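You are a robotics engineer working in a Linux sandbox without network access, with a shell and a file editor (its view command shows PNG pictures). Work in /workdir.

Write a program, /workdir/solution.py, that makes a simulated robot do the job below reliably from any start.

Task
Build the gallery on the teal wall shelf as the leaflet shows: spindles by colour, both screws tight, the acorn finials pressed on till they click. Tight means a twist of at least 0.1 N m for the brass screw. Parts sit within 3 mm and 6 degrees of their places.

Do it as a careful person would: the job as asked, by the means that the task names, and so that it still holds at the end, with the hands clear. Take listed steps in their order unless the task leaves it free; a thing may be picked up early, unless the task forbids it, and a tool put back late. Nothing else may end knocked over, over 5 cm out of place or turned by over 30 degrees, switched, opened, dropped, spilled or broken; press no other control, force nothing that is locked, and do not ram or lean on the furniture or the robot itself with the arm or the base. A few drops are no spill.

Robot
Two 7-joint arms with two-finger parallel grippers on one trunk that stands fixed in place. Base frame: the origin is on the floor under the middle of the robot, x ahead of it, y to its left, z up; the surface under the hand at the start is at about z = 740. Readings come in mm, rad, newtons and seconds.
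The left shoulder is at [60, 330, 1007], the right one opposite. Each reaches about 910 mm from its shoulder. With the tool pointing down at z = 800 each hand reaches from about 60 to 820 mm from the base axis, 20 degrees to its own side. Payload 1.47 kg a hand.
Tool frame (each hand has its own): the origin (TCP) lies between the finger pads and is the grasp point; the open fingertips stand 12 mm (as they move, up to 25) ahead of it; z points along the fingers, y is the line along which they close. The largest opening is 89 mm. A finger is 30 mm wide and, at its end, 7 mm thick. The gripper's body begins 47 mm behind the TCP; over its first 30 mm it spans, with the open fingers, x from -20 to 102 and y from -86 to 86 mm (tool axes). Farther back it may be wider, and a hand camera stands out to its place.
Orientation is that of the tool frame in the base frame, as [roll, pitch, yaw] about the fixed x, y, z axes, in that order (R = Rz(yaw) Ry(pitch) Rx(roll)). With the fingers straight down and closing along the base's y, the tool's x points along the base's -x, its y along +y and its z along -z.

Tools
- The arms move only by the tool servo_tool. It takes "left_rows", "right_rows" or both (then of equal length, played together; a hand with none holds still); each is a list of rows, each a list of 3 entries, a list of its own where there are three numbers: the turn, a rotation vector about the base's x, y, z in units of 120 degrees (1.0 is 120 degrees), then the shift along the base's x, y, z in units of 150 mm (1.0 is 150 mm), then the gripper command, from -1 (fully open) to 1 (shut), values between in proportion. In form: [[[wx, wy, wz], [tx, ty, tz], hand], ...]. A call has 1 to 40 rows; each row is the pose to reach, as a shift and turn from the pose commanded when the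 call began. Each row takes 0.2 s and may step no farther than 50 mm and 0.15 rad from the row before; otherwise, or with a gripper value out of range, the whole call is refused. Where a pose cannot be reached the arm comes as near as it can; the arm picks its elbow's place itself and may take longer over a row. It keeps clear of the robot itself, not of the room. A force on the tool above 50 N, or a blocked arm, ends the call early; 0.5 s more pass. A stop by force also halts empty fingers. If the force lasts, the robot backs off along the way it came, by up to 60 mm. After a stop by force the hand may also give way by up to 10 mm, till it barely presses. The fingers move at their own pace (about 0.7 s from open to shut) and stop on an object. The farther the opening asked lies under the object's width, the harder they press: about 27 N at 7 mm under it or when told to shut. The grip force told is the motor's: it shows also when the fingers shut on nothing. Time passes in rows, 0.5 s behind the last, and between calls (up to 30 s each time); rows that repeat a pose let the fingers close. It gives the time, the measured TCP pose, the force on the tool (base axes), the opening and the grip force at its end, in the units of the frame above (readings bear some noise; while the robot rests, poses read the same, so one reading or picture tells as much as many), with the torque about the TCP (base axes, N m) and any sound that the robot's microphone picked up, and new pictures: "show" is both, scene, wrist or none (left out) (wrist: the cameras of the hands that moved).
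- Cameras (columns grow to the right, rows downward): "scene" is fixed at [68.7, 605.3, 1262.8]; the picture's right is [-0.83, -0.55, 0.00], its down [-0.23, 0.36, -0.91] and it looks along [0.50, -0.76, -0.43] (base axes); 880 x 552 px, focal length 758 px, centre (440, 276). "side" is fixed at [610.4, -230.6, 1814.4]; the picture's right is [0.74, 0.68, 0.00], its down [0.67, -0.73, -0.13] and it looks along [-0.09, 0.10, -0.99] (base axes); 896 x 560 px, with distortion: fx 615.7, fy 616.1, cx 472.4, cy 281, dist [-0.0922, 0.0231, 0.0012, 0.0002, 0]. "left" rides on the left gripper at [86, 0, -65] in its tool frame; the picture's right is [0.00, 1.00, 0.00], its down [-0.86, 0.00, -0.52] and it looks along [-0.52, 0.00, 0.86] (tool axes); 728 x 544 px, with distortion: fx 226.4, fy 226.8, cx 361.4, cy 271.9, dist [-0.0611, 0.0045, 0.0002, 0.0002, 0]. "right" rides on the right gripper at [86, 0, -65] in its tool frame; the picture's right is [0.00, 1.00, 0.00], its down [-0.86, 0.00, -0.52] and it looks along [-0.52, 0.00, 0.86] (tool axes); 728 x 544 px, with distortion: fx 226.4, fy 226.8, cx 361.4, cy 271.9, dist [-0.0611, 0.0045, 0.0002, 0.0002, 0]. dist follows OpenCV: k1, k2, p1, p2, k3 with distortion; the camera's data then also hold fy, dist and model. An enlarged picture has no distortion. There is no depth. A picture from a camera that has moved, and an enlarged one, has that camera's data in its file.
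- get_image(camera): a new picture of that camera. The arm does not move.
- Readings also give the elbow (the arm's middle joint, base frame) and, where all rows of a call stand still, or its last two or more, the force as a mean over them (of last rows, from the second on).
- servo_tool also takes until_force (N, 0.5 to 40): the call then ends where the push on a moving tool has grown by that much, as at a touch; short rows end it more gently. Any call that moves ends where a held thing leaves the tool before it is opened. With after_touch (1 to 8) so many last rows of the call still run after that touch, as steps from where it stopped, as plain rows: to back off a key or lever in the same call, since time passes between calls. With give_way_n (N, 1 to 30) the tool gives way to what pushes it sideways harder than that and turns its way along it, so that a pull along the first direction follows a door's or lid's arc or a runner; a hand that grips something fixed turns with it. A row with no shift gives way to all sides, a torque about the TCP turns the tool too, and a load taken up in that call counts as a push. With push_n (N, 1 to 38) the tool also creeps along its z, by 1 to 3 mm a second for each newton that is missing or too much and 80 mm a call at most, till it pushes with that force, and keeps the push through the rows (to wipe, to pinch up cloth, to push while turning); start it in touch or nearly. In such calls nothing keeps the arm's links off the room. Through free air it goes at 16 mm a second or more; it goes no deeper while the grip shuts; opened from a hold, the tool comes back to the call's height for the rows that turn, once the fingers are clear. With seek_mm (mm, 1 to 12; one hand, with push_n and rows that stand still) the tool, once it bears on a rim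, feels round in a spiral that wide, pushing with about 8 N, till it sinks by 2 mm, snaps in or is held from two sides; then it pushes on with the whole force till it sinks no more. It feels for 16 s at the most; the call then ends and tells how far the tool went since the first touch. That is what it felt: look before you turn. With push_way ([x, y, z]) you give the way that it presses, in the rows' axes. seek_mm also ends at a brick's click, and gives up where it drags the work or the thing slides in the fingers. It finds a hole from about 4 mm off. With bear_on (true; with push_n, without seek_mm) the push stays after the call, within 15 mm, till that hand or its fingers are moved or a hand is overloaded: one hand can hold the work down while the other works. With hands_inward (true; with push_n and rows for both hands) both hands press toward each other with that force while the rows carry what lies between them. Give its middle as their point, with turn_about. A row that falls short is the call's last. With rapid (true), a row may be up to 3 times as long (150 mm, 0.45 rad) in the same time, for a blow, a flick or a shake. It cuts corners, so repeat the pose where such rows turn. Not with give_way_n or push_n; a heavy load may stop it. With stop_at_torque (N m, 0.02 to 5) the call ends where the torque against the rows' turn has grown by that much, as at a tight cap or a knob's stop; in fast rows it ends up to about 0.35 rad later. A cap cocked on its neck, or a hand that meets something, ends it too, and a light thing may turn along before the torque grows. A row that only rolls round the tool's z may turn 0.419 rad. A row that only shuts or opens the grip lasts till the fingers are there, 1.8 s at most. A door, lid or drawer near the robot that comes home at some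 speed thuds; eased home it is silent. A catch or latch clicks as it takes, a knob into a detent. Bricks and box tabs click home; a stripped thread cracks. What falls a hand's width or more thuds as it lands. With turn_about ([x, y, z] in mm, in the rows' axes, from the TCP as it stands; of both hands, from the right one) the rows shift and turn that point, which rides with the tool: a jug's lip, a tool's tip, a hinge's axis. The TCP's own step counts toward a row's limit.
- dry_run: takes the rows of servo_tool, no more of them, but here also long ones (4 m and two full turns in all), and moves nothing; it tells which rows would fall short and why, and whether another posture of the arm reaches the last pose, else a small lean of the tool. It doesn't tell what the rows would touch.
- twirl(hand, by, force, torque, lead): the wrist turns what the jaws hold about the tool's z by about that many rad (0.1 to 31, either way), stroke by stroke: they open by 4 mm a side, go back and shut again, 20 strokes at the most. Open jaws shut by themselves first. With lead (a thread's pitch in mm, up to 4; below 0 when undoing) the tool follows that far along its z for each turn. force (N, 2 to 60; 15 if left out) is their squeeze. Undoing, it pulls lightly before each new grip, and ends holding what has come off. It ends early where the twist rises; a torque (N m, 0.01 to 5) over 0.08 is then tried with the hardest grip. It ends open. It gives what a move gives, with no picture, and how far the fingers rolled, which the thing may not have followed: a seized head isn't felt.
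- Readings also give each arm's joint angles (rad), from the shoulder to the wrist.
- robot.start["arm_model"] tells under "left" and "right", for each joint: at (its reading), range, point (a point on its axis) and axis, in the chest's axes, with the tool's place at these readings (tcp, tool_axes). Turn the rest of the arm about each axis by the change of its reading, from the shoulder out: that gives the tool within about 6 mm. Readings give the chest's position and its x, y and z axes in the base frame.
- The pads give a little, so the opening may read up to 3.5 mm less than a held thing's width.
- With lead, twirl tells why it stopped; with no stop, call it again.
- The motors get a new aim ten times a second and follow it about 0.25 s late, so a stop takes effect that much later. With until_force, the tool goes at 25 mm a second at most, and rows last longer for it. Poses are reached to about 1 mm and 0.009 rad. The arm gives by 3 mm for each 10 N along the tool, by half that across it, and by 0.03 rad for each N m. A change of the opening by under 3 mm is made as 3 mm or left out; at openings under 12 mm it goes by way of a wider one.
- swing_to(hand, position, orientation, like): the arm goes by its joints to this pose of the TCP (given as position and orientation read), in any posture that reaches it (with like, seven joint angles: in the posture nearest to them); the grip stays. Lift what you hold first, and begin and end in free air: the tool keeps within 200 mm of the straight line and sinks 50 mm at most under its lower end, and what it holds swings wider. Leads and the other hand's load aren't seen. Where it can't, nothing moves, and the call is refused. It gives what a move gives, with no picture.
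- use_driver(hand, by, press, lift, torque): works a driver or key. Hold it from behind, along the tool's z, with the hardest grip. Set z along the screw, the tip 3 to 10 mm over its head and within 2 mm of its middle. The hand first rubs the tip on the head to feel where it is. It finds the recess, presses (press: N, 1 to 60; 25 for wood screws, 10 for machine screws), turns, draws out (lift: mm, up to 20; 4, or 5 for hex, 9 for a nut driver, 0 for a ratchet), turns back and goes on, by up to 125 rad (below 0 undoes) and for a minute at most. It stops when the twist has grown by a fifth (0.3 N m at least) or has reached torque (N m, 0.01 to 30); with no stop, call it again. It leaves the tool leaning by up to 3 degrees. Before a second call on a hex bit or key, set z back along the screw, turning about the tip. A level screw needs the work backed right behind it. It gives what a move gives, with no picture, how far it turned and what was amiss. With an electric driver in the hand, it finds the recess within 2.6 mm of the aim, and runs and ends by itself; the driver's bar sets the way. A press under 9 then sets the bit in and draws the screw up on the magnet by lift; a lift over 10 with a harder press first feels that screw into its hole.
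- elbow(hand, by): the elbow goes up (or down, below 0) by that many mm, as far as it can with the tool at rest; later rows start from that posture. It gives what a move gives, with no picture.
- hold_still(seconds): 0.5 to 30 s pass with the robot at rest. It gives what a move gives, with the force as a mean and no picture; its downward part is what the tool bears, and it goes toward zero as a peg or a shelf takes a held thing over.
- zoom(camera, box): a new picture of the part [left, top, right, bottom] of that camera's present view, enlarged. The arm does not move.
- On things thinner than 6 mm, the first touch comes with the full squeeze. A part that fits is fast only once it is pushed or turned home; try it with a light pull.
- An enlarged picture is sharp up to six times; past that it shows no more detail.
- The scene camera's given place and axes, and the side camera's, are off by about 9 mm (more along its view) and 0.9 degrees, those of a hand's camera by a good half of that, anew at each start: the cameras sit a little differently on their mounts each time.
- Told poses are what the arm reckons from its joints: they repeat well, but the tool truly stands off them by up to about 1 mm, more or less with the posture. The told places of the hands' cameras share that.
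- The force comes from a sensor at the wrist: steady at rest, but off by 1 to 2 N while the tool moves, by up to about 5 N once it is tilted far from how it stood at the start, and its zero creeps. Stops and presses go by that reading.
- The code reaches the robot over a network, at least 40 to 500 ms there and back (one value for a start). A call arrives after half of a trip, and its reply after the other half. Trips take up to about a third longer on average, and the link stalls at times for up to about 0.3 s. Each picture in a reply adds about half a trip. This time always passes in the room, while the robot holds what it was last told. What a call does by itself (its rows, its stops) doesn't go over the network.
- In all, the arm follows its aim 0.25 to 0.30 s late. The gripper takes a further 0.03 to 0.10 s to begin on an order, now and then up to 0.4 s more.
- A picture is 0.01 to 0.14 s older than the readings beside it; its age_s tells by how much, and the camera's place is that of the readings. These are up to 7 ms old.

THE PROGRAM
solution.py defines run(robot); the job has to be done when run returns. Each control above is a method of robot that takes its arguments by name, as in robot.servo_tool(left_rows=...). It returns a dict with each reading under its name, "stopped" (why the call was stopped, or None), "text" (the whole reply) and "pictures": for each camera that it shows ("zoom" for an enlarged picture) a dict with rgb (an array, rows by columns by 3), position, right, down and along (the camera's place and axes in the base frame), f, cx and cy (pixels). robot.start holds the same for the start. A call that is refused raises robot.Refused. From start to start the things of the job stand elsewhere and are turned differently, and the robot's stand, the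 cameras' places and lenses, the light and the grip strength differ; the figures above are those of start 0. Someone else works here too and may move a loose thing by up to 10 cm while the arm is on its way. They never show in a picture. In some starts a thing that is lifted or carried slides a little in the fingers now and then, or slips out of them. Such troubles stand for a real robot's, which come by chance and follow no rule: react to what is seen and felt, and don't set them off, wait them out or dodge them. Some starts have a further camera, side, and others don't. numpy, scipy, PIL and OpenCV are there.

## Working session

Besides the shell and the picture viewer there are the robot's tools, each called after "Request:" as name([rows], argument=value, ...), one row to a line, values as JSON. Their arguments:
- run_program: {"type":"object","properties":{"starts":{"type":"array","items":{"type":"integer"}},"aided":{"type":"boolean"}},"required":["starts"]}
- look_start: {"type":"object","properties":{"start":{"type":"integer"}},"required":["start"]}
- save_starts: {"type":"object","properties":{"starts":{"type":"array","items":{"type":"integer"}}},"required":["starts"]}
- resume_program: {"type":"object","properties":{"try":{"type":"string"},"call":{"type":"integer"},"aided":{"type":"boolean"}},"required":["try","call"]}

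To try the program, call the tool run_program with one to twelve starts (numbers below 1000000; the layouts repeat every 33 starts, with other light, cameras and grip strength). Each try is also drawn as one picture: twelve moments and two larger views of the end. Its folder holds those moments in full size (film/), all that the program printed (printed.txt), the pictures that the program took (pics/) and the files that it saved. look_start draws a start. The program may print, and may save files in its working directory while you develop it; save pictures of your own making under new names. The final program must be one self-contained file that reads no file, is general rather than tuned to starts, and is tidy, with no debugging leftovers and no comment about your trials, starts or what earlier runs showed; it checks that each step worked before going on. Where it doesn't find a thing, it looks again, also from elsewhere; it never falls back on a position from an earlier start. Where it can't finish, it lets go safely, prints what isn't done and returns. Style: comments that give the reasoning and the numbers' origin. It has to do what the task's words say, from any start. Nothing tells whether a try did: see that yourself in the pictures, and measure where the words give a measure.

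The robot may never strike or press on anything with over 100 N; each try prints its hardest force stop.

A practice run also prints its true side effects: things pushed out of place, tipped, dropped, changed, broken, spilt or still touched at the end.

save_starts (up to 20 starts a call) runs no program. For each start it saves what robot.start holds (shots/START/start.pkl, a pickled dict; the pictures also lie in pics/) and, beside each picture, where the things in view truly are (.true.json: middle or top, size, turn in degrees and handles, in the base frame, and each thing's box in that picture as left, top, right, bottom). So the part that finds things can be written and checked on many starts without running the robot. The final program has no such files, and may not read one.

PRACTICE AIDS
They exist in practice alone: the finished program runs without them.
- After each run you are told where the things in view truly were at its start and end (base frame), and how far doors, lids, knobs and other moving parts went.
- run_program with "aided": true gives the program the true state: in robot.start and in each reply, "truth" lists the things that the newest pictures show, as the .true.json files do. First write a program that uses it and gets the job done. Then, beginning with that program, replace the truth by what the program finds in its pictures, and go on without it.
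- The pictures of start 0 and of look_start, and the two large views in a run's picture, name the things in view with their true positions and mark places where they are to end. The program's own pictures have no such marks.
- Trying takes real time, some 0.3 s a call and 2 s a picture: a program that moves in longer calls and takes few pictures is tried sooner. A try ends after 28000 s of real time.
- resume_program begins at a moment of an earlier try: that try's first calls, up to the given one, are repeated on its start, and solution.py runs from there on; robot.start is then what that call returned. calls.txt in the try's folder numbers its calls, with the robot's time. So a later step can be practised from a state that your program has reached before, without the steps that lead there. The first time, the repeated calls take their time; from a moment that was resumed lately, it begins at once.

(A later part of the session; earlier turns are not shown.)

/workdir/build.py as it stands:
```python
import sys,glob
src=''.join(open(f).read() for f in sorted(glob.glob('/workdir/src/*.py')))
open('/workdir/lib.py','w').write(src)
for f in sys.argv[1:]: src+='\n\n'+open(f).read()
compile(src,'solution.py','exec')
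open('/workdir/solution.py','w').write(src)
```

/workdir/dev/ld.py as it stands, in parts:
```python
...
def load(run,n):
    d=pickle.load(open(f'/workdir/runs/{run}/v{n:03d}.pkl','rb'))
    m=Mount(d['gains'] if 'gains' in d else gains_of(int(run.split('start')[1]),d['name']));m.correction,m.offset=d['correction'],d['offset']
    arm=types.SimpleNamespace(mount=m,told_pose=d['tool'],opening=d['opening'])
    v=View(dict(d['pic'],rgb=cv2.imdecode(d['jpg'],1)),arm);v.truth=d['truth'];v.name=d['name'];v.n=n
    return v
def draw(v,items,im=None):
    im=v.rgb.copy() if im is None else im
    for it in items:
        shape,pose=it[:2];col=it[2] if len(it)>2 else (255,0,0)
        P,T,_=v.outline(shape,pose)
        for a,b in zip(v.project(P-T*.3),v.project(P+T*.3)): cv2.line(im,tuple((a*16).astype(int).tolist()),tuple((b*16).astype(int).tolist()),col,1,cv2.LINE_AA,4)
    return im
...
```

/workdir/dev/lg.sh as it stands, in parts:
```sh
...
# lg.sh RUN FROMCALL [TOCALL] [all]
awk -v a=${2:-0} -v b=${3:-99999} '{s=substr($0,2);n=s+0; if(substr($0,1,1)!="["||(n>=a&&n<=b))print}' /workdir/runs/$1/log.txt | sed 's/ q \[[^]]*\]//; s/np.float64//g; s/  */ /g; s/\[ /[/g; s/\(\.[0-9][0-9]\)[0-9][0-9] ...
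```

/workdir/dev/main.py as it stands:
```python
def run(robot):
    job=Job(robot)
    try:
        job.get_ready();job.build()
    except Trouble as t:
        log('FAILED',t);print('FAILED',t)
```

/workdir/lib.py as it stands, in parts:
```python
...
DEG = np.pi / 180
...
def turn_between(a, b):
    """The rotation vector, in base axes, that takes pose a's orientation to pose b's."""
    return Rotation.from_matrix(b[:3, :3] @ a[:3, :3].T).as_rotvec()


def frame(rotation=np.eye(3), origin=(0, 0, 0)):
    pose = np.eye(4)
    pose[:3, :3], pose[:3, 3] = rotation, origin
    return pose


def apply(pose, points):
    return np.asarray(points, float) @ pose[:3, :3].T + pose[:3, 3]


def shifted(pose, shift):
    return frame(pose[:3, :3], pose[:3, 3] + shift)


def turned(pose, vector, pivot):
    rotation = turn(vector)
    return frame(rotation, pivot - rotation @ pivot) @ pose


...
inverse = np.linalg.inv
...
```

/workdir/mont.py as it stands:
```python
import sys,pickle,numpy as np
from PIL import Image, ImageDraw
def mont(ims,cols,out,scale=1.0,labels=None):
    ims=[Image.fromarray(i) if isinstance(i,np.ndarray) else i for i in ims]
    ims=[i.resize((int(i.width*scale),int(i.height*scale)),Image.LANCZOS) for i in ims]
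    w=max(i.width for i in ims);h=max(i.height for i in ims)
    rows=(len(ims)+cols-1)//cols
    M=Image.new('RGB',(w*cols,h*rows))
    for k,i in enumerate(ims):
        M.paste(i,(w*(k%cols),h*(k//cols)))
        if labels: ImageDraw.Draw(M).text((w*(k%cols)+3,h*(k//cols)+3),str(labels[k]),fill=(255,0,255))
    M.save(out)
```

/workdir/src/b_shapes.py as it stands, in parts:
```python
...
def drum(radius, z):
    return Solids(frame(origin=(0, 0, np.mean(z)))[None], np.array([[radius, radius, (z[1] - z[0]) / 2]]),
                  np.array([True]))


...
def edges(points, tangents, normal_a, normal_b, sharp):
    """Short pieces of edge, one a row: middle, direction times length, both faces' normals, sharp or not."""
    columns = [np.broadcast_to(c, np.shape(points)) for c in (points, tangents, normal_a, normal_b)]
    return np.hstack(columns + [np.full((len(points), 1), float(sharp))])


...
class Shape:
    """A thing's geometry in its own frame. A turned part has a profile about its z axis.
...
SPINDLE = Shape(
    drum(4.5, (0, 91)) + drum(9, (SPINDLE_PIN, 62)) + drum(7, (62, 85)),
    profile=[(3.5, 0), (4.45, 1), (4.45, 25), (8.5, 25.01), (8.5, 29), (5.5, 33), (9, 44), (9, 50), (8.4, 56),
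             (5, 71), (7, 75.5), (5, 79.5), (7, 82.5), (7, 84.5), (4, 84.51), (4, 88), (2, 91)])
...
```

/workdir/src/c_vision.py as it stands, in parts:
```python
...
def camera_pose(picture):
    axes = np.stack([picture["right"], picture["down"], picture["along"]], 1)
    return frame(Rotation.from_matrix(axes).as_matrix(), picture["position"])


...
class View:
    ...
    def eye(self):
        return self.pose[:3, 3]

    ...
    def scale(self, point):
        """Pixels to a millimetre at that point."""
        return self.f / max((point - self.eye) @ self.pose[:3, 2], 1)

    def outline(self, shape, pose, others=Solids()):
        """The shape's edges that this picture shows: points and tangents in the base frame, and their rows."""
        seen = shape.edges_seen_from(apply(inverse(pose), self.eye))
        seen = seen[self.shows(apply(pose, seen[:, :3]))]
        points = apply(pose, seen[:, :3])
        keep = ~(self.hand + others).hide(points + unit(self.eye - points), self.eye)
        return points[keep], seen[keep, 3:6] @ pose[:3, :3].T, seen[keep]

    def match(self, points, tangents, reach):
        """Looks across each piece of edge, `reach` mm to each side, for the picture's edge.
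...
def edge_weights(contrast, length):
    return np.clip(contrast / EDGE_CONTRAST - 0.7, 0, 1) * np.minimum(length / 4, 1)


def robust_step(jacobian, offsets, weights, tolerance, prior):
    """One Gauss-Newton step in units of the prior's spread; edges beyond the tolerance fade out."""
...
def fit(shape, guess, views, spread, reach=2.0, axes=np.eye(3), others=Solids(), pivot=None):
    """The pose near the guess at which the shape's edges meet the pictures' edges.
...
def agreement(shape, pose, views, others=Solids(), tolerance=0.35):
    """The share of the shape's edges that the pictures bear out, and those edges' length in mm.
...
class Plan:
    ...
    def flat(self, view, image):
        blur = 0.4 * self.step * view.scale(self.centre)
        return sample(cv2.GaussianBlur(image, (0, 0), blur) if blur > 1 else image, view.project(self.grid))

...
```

```bash
cd /workdir; grep -E "view [0-9]+ |held|seat|approach|inspect" runs/011_start14/log.txt | awk -F'[][]' '{n=$2+0; if(n>=200) print}' | cut -c1-150 | sed 's/np.float64//g; s/\(\.[0-9][0-9]\)[0-9][0-9]*/\1/g' | head -60
```

```text
[201  359.4] view 63 right f 732
[206  371.3] view 64 left f 445
[207  371.3] view 65 left f 970
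[207  371.3] inspect blue spindle [517.18 216.99 794.84] [-0.  0.  1.] [  0.99 140.88   0.83] moved [0.14 0.59 0.08]
[210  379.0] view 66 left f 848
[210  379.0] approach [517.05 216.99 796.49] [0. 0. 1.] ((0.93), (192.34)) 1.67
[217  392.2] view 67 left f 646
[217  392.2] held [0.86 0.85 0.63 0.54 0.44] [ 0.6   0.54 -0.17] [-0.2  -0.   -0.01]
[217  392.2] seat ((0.77), (138.39)) [ 0.14 -1.02  0.02] [ 0.26 -0.13 -0.  ]
[219  394.1] view 68 left f 686
[219  394.1] held [0.9  0.85 0.51 0.5  0.48] [-0.01 -0.04 -0.15] [-0.06  0.04  0.  ]
[219  394.1] seat ((0.68), (105.47)) [-0.03 -0.98 -0.01] [ 0.22 -0.09 -0.01]
[224  401.4] view 69 left f 1069
[226  406.1] view 70 left f 443
[227  406.1] view 71 left f 966
[227  406.1] inspect orange spindle [587.16 246.82 794.76] [0.   0.01 1.  ] [  1.   165.19   0.28] moved [-0.49 -0.06  0.01]
[230  413.5] view 72 left f 850
[230  413.5] approach [587.55 247.23 795.66] [-0. -0.  1.] ((0.97), (195.93)) 1.45
[237  426.3] view 73 left f 645
[237  426.3] held [0.93 0.72 0.64 0.45 0.49] [-1.38  0.79  0.25] [-0.1  -0.87  0.03]
[237  426.3] seat ((0.88), (141.50)) [1.75 0.57 0.05] [0.37 0.01 0.02]
[239  428.2] view 74 left f 679
[239  428.2] held [0.95 0.7  0.68 0.5  0.5 ] [-0.15  0.52  0.95] [-0.02  0.2   0.04]
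[239  428.2] seat ((0.87), (113.97)) [ 1.57  0.45 -0.  ] [0.26 0.07 0.  ]
[242  432.4] view 75 left f 1309
[243  436.4]    l servo_tool 3 {'push_n': 10, 'seek_mm': 3, 'push_way': [0, 0, -1]} p [612.5 -33.8 812.2] yaw -90 tilt 2 w 17.7 28.0 F [-0.3  0.7  0.8
[246  439.1] view 76 left f 1083
[248  443.5] view 77 left f 443
[249  443.5] view 78 left f 966
[249  443.5] inspect yellow spindle [517.44 271.88 794.79] [0.   0.01 1.  ] [  1.   159.05   0.5 ] moved [ 0.38 -0.39  0.04]
[252  453.9] view 79 left f 849
[252  453.9] approach [517.47 272.18 796.27] [0. 0. 1.] ((0.92), (181.38)) 1.59
[259  465.9] view 80 left f 664
[259  465.9] held [0.85 0.65 0.53 0.47 0.5 ] [-1.24 -0.3   0.92] [ 0.09 -0.66 -0.  ]
[259  465.9] seat ((0.92), (131.20)) [1.68 0.2  0.07] [ 0.31 -0.03  0.02]
[261  467.8] view 81 left f 711
[261  467.8] held [0.92 0.68 0.64 0.55 0.56] [-0.09  0.32  0.68] [0.05 0.56 0.04]
[261  467.8] seat ((0.87), (123.13)) [ 1.41 -0.03  0.06] [ 0.38 -0.   -0.  ]
[264  472.0] view 82 left f 1305
[273  505.7] view 83 right f 443
[274  505.7] view 84 right f 966
[274  505.7] inspect yellow spindle [611.28 -78.04 800.8 ] [ 0. -0.  1.] [  1.   153.24   0.86] moved [ 1.23 -0.04  0.04]
[277  511.1] view 85 right f 766
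[277  511.1] approach [611.11 -77.92 800.06] [ 0.01 -0.    1.  ] ((0.96), (200.86)) 0.86
[284  524.7] view 86 right f 547
[284  524.7] held [0.62 0.35 0.4  0.36 0.33] [-3.02  2.12 -0.76] [-0.81 -3.42 -0.08]
[284  524.7] seat ((0.85), (161.96)) [ 1.16 -0.03 -0.06] [-0.05  0.04  0.01]
[286  526.6] view 87 right f 590
[286  526.6] held [0.64 0.49 0.42 0.5  0.45] [-2.12 -0.23 -0.32] [ 0.11 -1.8  -0.08]
[286  526.6] seat ((0.78), (133.42)) [ 1.22  0.13 -0.07] [-0.05  0.01  0.01]
[289  530.5] view 88 right f 1177
[295  556.1] view 89 right f 442
[296  556.1] view 90 right f 966
[296  556.1] inspect yellow spindle [611.09 -77.33 800.76] [-0.  0.  1.] [  0.78 114.13   0.69] moved [ 1.04  0.66 -0.01]
[299  561.4] view 91 right f 766
[299  561.4] approach [612.12 -78.83 801.15] [0. 0. 1.] ((0.94), (182.45)) 1.95
[304  570.2] view 92 right f 534
[304  570.2] held [0.74 0.57 0.43 0.38 0.4 ] [-2.63 -0.52  0.59] [ 1.47 -0.8   0.03]
[304  570.2] seat ((0.95), (151.24)) [ 2.22 -0.81 -0.02] [-0.13  0.   -0.01]
[306  572.1] view 93 right f 561
```

```bash
cd /workdir; python3 build.py dev/hooks.py dev/main.py; cat > dev/t_h.py <<'E'
from ld import *
from mont import mont
ims=[]
for n in (74,81,68,87):
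    v=load('011_start14',n);T=v.tool
    held=frame(np.diag([1.,-1,-1]),(0,0,57.5))
    # free fit from a plain guess
    best=None
    for dx in(-6,-3,0,3,6):
      for dz in(-9,-6,-3,0,3):
        g=T@shifted(held,np.array([dx,0,dz]));g=frame(np.eye(3),g[:3,3])
        p=fit(SPINDLE,g,[v],(3,3,3,.03,.03,.03),3);p=fit(SPINDLE,p,[v],(3,3,3,.03,.03,.03),1.5);s=agreement(SPINDLE,p,[v])[0]
        if best is None or s>best[0]: best=s,p
    s,p=best;h=inverse(T)@p
    print(n,'%.2f'%s,'tip in tool',h[:3,3],'axis',h[:3,2]/DEG,'belly',apply(h,(0,0,48)),'base',p[:3,3],p[:3,2]/DEG)
    ims.append(draw(v,[(SPINDLE,p)]))
mont(ims,2,'/workdir/pics/m.png',1)
E
cd dev; python3 t_h.py
```

```text
74 0.92 tip in tool [-3.33  0.44 60.68] axis [  1.42   0.18 -57.28] belly [-2.14  0.59 12.69] base [610.93 -32.96 782.55] [ 0.14  1.1  57.29]
81 0.92 tip in tool [-2.08 -0.45 59.58] axis [  0.27   0.39 -57.29] belly [-1.85 -0.12 11.58] base [611.94 -76.93 783.21] [ 0.16  0.43 57.29]
68 0.90 tip in tool [ 0.61  0.07 57.68] axis [  0.07  -0.15 -57.3 ] belly [ 0.66 -0.06  9.68] base [609.71   8.93 784.33] [ 0.23 -0.08 57.3 ]
87 0.85 tip in tool [-4.68  1.19 61.55] axis [ -0.25  -0.65 -57.29] belly [-4.89  0.65 13.55] base [611.8  -78.03 782.57] [ 3.02 -3.08 57.13]
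```

View /workdir/pics/m.png

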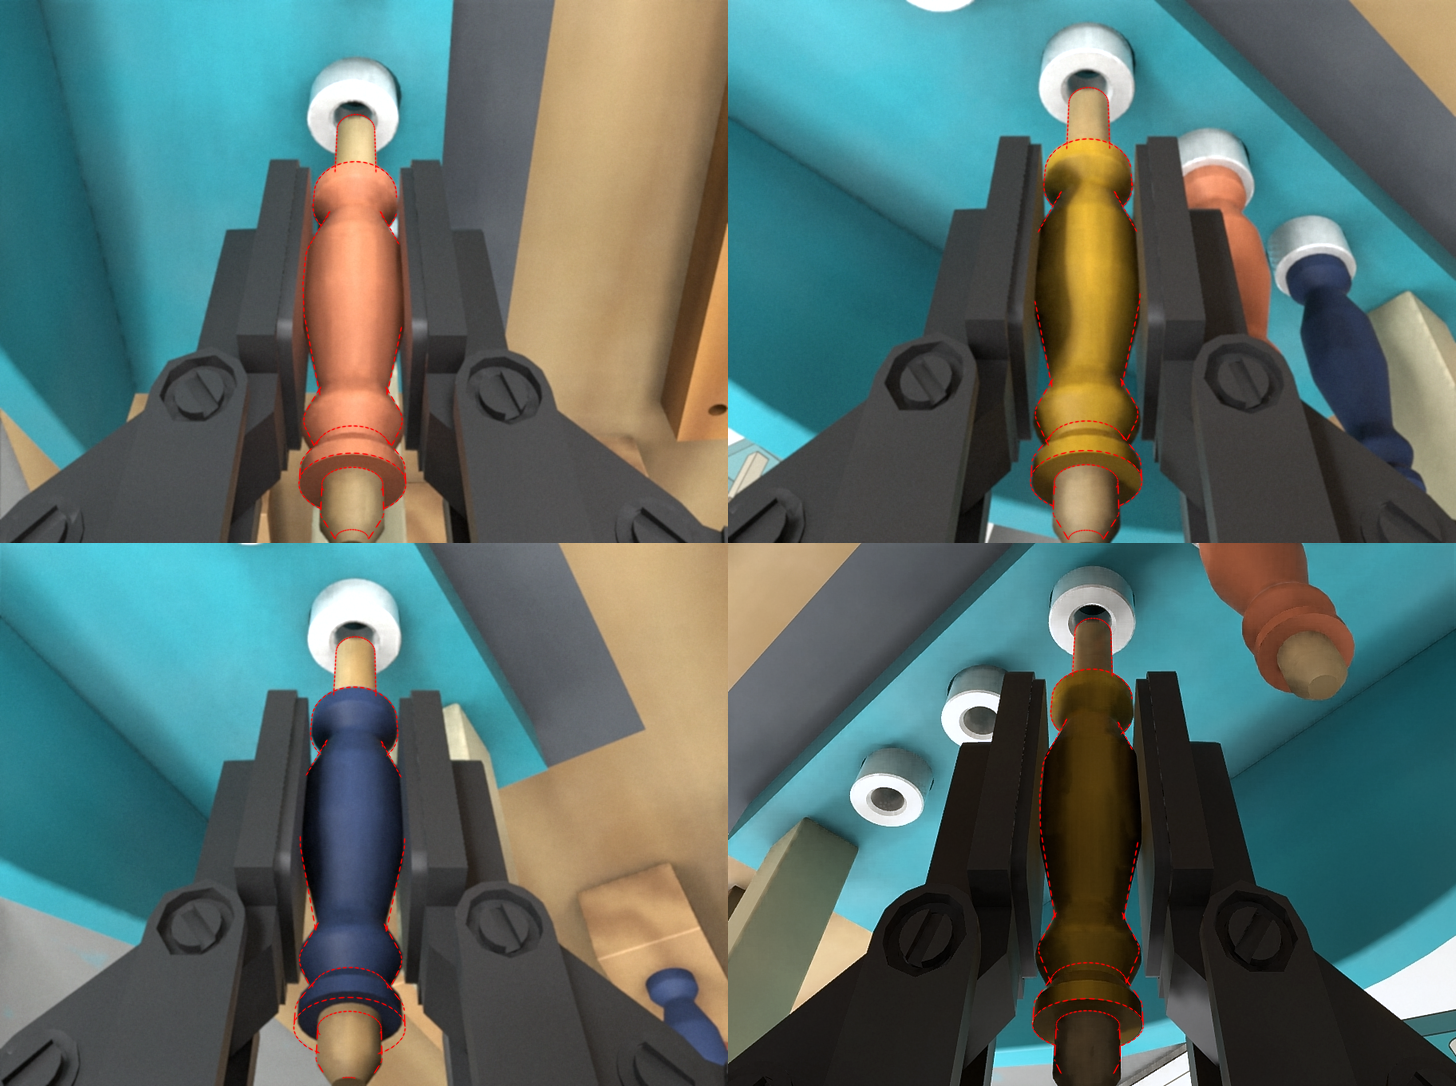

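```bash
cd /workdir; cat > dev/prof.py <<'E'
from ld import *
def refine(profile,groups,extra=(),crease=55*DEG,fixed=(),iters=8,sig=0.5,solids=None):
    """groups: list of [pose, views, spread]"""
    p0=np.array(profile,float);p=p0.copy();mk=lambda q:Shape(solids or drum(1,(0,1)),*extra,profile=q,crease=crease)
    for it in range(iters):
        S=mk(p);dE=[]
        for k in range(p.size):
            q=p.copy();q.flat[k]+=1e-5;dE.append((mk(q).edges[:,:3]-S.edges[:,:3])/1e-5)
        dE=np.array(dE);idx={tuple(r):i for i,r in enumerate(S.edges)}
        J=[];O=[];W=[];T=[];n=p.size+6*len(groups);reach=max(0.5,1.5*0.75**it)
        for g,(pose,views,spread) in enumerate(groups):
            piv=apply(pose,S.middle)
            for v in views:
                P,Tn,seen=v.outline(S,pose);ii=[idx[tuple(r)] for r in seen]
                sl,of,co,le=v.match(P,Tn,reach);j=np.zeros((len(P),n));sc=v.scale(piv)
                j[:,:p.size]=np.einsum('kpi,pi->pk',dE[:,ii]@pose[:3,:3].T,sl)*sig
                j[:,p.size+6*g:p.size+6*g+6]=np.hstack([sl,np.cross(P-piv,sl)])*spread
                J.append(j);O.append(of);W.append(edge_weights(co,le)/(1+(0.1*sc)**2));T.append(np.full(len(P),max(.8,.5*reach*sc)))
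        J=np.vstack(J)
        for k in fixed: J[:,k]=0
        st=robust_step(J,*map(np.concatenate,(O,W,T)),np.r_[((p-p0)/sig).ravel(),np.zeros(6*len(groups))])
        p+=st[:p.size].reshape(p.shape)*sig
        for i in range(1,len(p)): p[i,1]=max(p[i,1],p[i-1,1]+0.01)
        for g,G in enumerate(groups):
            c=st[p.size+6*g:][:6]*G[2];G[0]=shifted(turned(G[0],c[3:],apply(G[0],S.middle)),c[:3])
    S=mk(p);print(np.array([agreement(S,g[0],g[1],tolerance=0.2)[0] for g in groups]))
    print([tuple(np.round(r,2).tolist()) for r in p]);return S
E
cat > dev/t_h.py <<'E'
from prof import *
from mont import mont
G=[]
for n in (67,68,73,74,80,81,86,87,92):
    v=load('011_start14',n);T=v.tool
    held=frame(np.diag([1.,-1,-1]),(0,0,57.5));best=None
    for dx in(-4,0,4):
      for dz in(-3,0,3):
        g=T@shifted(held,np.array([dx,0,dz]));g=frame(np.eye(3),g[:3,3])
        p=fit(SPINDLE,g,[v],(3,3,3,.03,.03,.03),3);p=fit(SPINDLE,p,[v],(3,3,3,.03,.03,.03),1.5);s=agreement(SPINDLE,p,[v])[0]
        if best is None or s>best[0]: best=s,p
    G.append([best[1],[v],np.array((1,1,1,.02,.02,.02))])
for ns,c in(((65,66),(517.05,216.99,796.49)),((71,72),(587.55,247.23,795.66)),((78,79),(517.47,272.18,796.27)),((84,85),(611.11,-77.92,800.06))):
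    G.append([frame(origin=np.array(c)-(0,0,45.5)),[load('011_start14',n) for n in ns],np.array((1,1,1,.02,.02,.02))])
prof=[(3.5, 0), (4.45, 1), (4.45, 25), (8.5, 25.01), (8.5, 29), (5.5, 33),(6.8,37.5), (9, 44), (9, 50), (8.4, 56),
             (5, 71), (7, 75.0),(7,76), (5, 79.5), (7, 82.5), (7, 84.5), (4, 84.51), (4, 88), (2, 91)]
S=refine(prof,G,fixed=(1,),iters=10)
for g in G:
    h=inverse(g[1][-1].tool)@g[0];print(g[1][0].n,h[:3,3],h[:3,2]/DEG,g[0][:3,3])
mont([draw(G[i][1][-1],[(S,G[i][0])]) for i in(1,5,10,12)],2,'/workdir/pics/m.png',1)
E
cd dev; python3 t_h.py; python3 -c "
import json,glob
print([t for t in json.load(open(glob.glob('/workdir/shots/14/pics/*side.true.json')[0] if glob.glob('/workdir/shots/14/pics/*side.true.json') else glob.glob('/workdir/shots/14/pics/*scene.true.json')[0])) if 'spindle' in str(t)][:1])"
```

```text
[0.96 0.96 0.97 0.91 0.93 0.97 0.93 0.92 0.94 0.92 0.93 0.91 0.93]
[(3.39, 0.0), (4.43, 2.1), (4.56, 25.0), (8.33, 25.05), (8.33, 29.26), (5.56, 34.0), (6.71, 37.53), (8.8, 43.15), (9.06, 50.27), (8.72, 55.99), (4.92, 70.23), (7.09, 75.2), (7.12, 76.03), (5.16, 79.74), (6.75, 81.67), (6.8, 83.69), (4.11, 83.74), (3.97, 88.69), (2.11, 91.07)]
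67 [ 0.74  0.13 58.87] [ -0.96  -0.13 -57.29] [609.38   9.34 798.94]
68 [ 0.68  0.09 58.75] [ -1.01  -0.17 -57.29] [609.65   8.87 783.26]
73 [-2.07 -0.05 58.67] [  1.47   0.17 -57.28] [608.95 -34.33 800.8 ]
74 [-1.8   0.48 58.95] [  1.46   0.15 -57.28] [610.89 -34.42 784.34]
80 [-0.71 -0.74 58.15] [ -0.08   0.37 -57.29] [610.45 -77.71 799.95]
81 [-0.53 -0.44 58.17] [ -0.08   0.45 -57.29] [610.85 -78.01 784.63]
86 [-2.99  1.43 59.82] [ -0.08  -0.75 -57.29] [613.6  -78.04 800.36]
87 [-3.25  1.23 60.04] [ -0.09  -0.7  -57.29] [610.9  -77.06 784.17]
92 [-1.9  -0.55 59.2 ] [ -0.37   1.88 -57.26] [610.92 -79.54 799.79]
65 [ -0.58  -0.16 126.92] [  0.23   0.02 -57.3 ] [517.16 217.01 750.99]
71 [ -2.9   -1.07 126.93] [  1.34   0.23 -57.28] [587.46 246.89 750.54]
78 [ -0.95   0.01 127.44] [  0.26   0.19 -57.29] [517.47 272.06 750.46]
84 [ -0.26   0.96 129.29] [  0.14  -0.01 -57.3 ] [611.16 -78.11 754.81]
[]
```

```bash
cd /workdir/dev; python3 - <<'E'
from ld import *
np.set_printoptions(precision=5)
for n in (73,74,80,81):
    d=pickle.load(open(f'/workdir/runs/011_start14/v{n:03d}.pkl','rb'));print({k:v for k,v in d['pic'].items()})
    v=load('011_start14',n);print((inverse(v.told_tool)@v.told)[:3,3])
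E
```

```text
{'position': array([ 606.3, -119.1,  926.8]), 'right': array([-1.    ,  0.0012,  0.0032]), 'down': array([0.0027, 0.8715, 0.4905]), 'along': array([-0.0022,  0.4905, -0.8715]), 'f': 644.9, 'cx': 372.4, 'cy': 103.8, 'age_s': 0.041}
[ 86.49724   0.31333 -64.1647 ]
{'position': array([ 608.5, -117.6,  911.3]), 'right': array([-1.    ,  0.0015,  0.0055]), 'down': array([0.004 , 0.8772, 0.48  ]), 'along': array([-0.0041,  0.48  , -0.8772]), 'f': 679.2, 'cx': 362.4, 'cy': 83.8, 'age_s': 0.048}
[ 86.69323   0.67241 -63.84576]
{'position': array([ 545.6, -139.2,  923.8]), 'right': array([-0.7041,  0.7101,  0.0027]), 'down': array([0.6103, 0.6032, 0.5135]), 'along': array([ 0.363 ,  0.3632, -0.8581]), 'f': 664.5, 'cx': 371.2, 'cy': 80.3, 'age_s': 0.018}
[ 86.95661  -0.2973  -65.03998]
{'position': array([ 546.8, -138.8,  909.2]), 'right': array([-0.7042,  0.71  ,  0.0028]), 'down': array([0.6133, 0.6061, 0.5066]), 'along': array([ 0.358 ,  0.3584, -0.8622]), 'f': 711.0, 'cx': 368.2, 'cy': 56.9, 'age_s': 0.035}
[ 87.19466   0.18739 -64.95811]
```

View /workdir/pics/m.png

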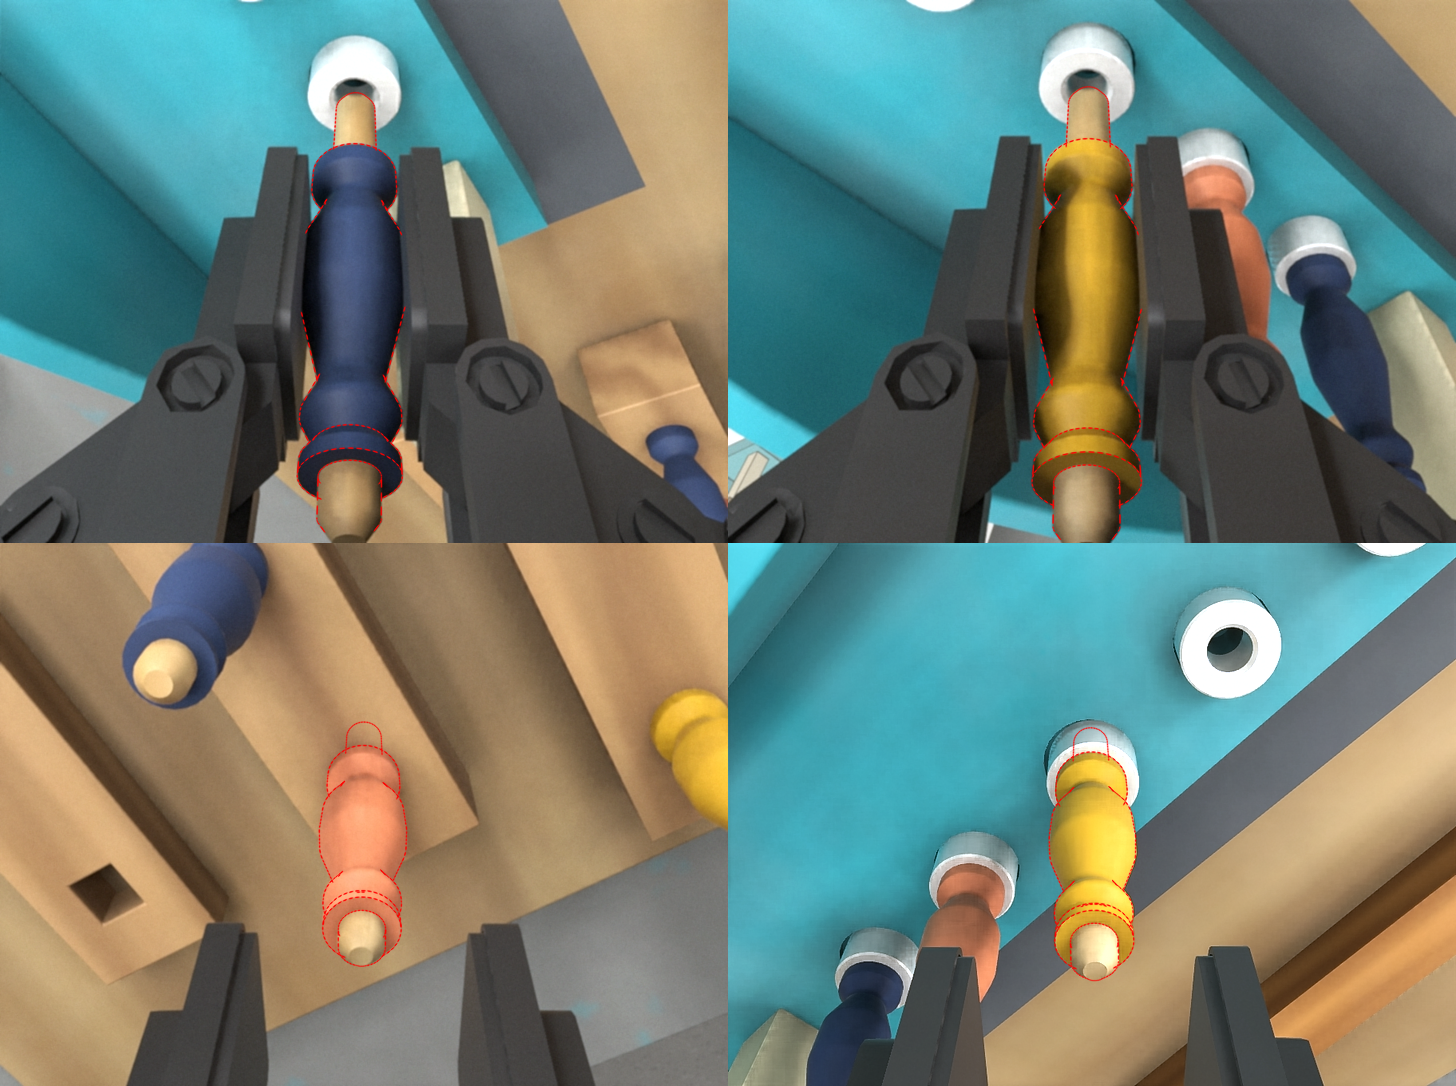

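```bash
cd /workdir/dev; python3 - <<'E'
from ld import *
np.set_printoptions(precision=2)
st=pickle.load(open('/workdir/shots/14/start.pkl','rb'))
for name in('left','right'):
    T=frame(Rotation.from_euler('xyz',st[name+'_orientation']).as_matrix(),st[name+'_position']);C=inverse(T)@camera_pose(st['pictures'][name]);print(name,C[:3,3])
    for n in list(range(0,8))+list(range(60,86)):
        d=pickle.load(open(f'/workdir/runs/011_start14/v{n:03d}.pkl','rb'))
        if d['name']==name:
            c=inverse(d['tool'])@camera_pose(d['pic']);print(n,c[:3,3]-C[:3,3],turn_between(C,c)*1e3)
E
```

```text
left [ 86.7   -0.28 -64.8 ]
64 [-1.69  0.35  0.49] [-2.93 -0.24 -1.  ]
65 [-1.44 -0.11  0.47] [-3.46 -0.68 -1.89]
66 [-1.3  -0.18  0.44] [ 0.29 -0.72  0.12]
67 [0.44 0.52 0.07] [-1.12 -0.44  0.82]
68 [ 0.25  0.4  -0.03] [-1.44 -0.43  0.54]
69 [0.15 0.53 0.04] [-0.69 -0.9   0.08]
70 [-0.04  0.75  0.12] [-0.5  -0.02 -0.9 ]
71 [-0.04  0.65  0.12] [-0.41 -0.01 -1.2 ]
72 [ 0.55  0.05 -0.15] [-0.57  0.88 -0.18]
73 [-0.2   0.59  0.64] [ 0.16 -1.08  0.34]
74 [-0.01  0.95  0.95] [-0.06 -1.12 -1.52]
75 [-0.09  0.52 -0.32] [-0.3   0.74  0.62]
76 [ 0.21  0.38 -0.31] [ 0.74 -0.23 -0.69]
77 [-0.01  0.19  0.19] [-0.01  0.56 -0.59]
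78 [0.1  0.   0.23] [-0.39  0.42 -0.61]
79 [0.02 0.83 0.11] [-0.78  0.07  0.61]
80 [ 0.26 -0.02 -0.24] [-1.29  1.3  -0.17]
81 [ 0.49  0.46 -0.16] [ 0.59  0.36 -0.26]
82 [0.51 0.25 0.18] [-0.62 -0.43 -1.18]
right [ 84.7   -0.29 -65.6 ]
0 [4.01 0.91 0.67] [ 1.18 -0.95  2.05]
1 [ 0.77 -1.51  0.03] [ 0.42  0.18 -1.19]
2 [ 3.51 -0.09 -0.38] [0.4  0.73 1.14]
3 [ 2.58  2.14 -0.37] [ 0.34  1.   -0.23]
4 [0.32 0.97 0.23] [ 1.61  1.24 -0.47]
5 [2.98 2.08 0.68] [ 2.63 -0.43  0.99]
6 [3.05 0.56 0.19] [-1.37 -0.52 -1.02]
7 [4.12 1.48 0.32] [ 1.56 -0.   -0.48]
60 [ 3.2  -0.27 -0.4 ] [1.29 1.26 0.03]
61 [ 1.31 -1.65 -0.24] [ 0.8  -0.45 -0.75]
62 [ 1.4  -1.54 -0.05] [ 0.69  0.18 -0.78]
63 [ 1.33 -1.82  0.13] [-1.    0.13 -0.6 ]
83 [2.51 0.43 1.26] [ 1.89 -0.61 -2.15]
84 [3.09 1.03 1.03] [ 2.62 -0.83 -0.88]
85 [ 3.18 -0.53  0.97] [-2.1  -0.56 -2.49]
```

```bash
cd /workdir/dev; python3 - <<'E'
from ld import *
np.set_printoptions(precision=2)
for run in('011_start14','011_start9'):
  D=[pickle.load(open(f,'rb')) for f in sorted(glob.glob(f'/workdir/runs/{run}/v*.pkl'))]
  for name in('left','right'):
    ds=[d for d in D if d['name']==name]
    A=np.vstack([np.hstack([d['tool'][:3,:3],np.eye(3)]) for d in ds]);b=np.concatenate([d['pic']['position']-d['tool'][:3,3] for d in ds])
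    x=np.linalg.lstsq(A,b,rcond=None)[0];r=(b-A@x).reshape(-1,3);print(run,name,len(ds),'tool',x[:3],'base',x[3:],'res std',r.std(0),'max',np.abs(r).max(0))
  for n in(64,65,83,84):
    if n<len(D): print(n,D[n]['tool'][:3,3],D[n]['pic']['position'],D[n]['pic']['age_s'])
E
grep -n "zoom" /workdir/runs/011_start14/calls.txt | head -3; ls /workdir/runs/011_start14/pics | head -4;  cat /workdir/runs/011_start14/pics/$(ls /workdir/runs/011_start14/pics | grep json | head -1) | head -c 900
```

```text
011_start14 left 36 tool [ 86.26  -0.06 -64.82] base [-0.47 -0.47 -0.17] res std [0.26 0.33 0.34] max [0.55 1.4  0.78]
011_start14 right 67 tool [ 86.26   0.02 -64.  ] base [ 1.8  -0.2   1.49] res std [0.37 0.35 0.66] max [1.37 1.39 3.88]
64 [457.  200.6 906.5] [514.  215.7 995.3] 0.037
65 [457.  200.6 906.5] [514.1 216.2 995.4] 0.037
83 [552.9 -63.1 929.3] [ 612.5  -79.6 1018.3] 0.026
84 [552.9 -63.1 929.3] [ 612.8  -80.3 1018.7] 0.05
011_start9 left 56 tool [ 86.33  -0.03 -65.19] base [-0.49  0.5  -0.54] res std [0.37 0.54 0.41] max [0.85 2.53 1.45]
011_start9 right 29 tool [ 86.35  -0.07 -64.78] base [ 0.52 -1.86  0.8 ] res std [0.35 0.3  0.38] max [0.83 0.85 0.96]
64 [ 474.4 -385.7  864.9] [ 444.5 -335.1  955. ] 0.022
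65 [ 474.4 -385.7  864.9] [ 444.5 -335.   955. ] 0.035
83 [608.1 214.  919.4] [ 608.2  155.4 1009. ] 0.034
84 [607.8 159.9 883.3] [581.6  77.4 948.1] 0.027
4:4 8.7 s zoom
6:6 12.0 s zoom
8:8 15.1 s zoom
000_left.json
000_left.png
000_right.json
000_right.png
{"position": [303.1, 36.9, 1111.4], "right": [-0.0, 1.0, -0.0006], "down": [0.8559, 0.0003, 0.5172], "along": [0.5172, -0.0005, -0.8559], "f": 226.4, "cx": 361.4, "cy": 271.9, "fy": 226.8, "dist": [-0.0611, 0.0045, 0.0002, 0.0002, 0], "model": "radial", "age_s": 0.042}
```

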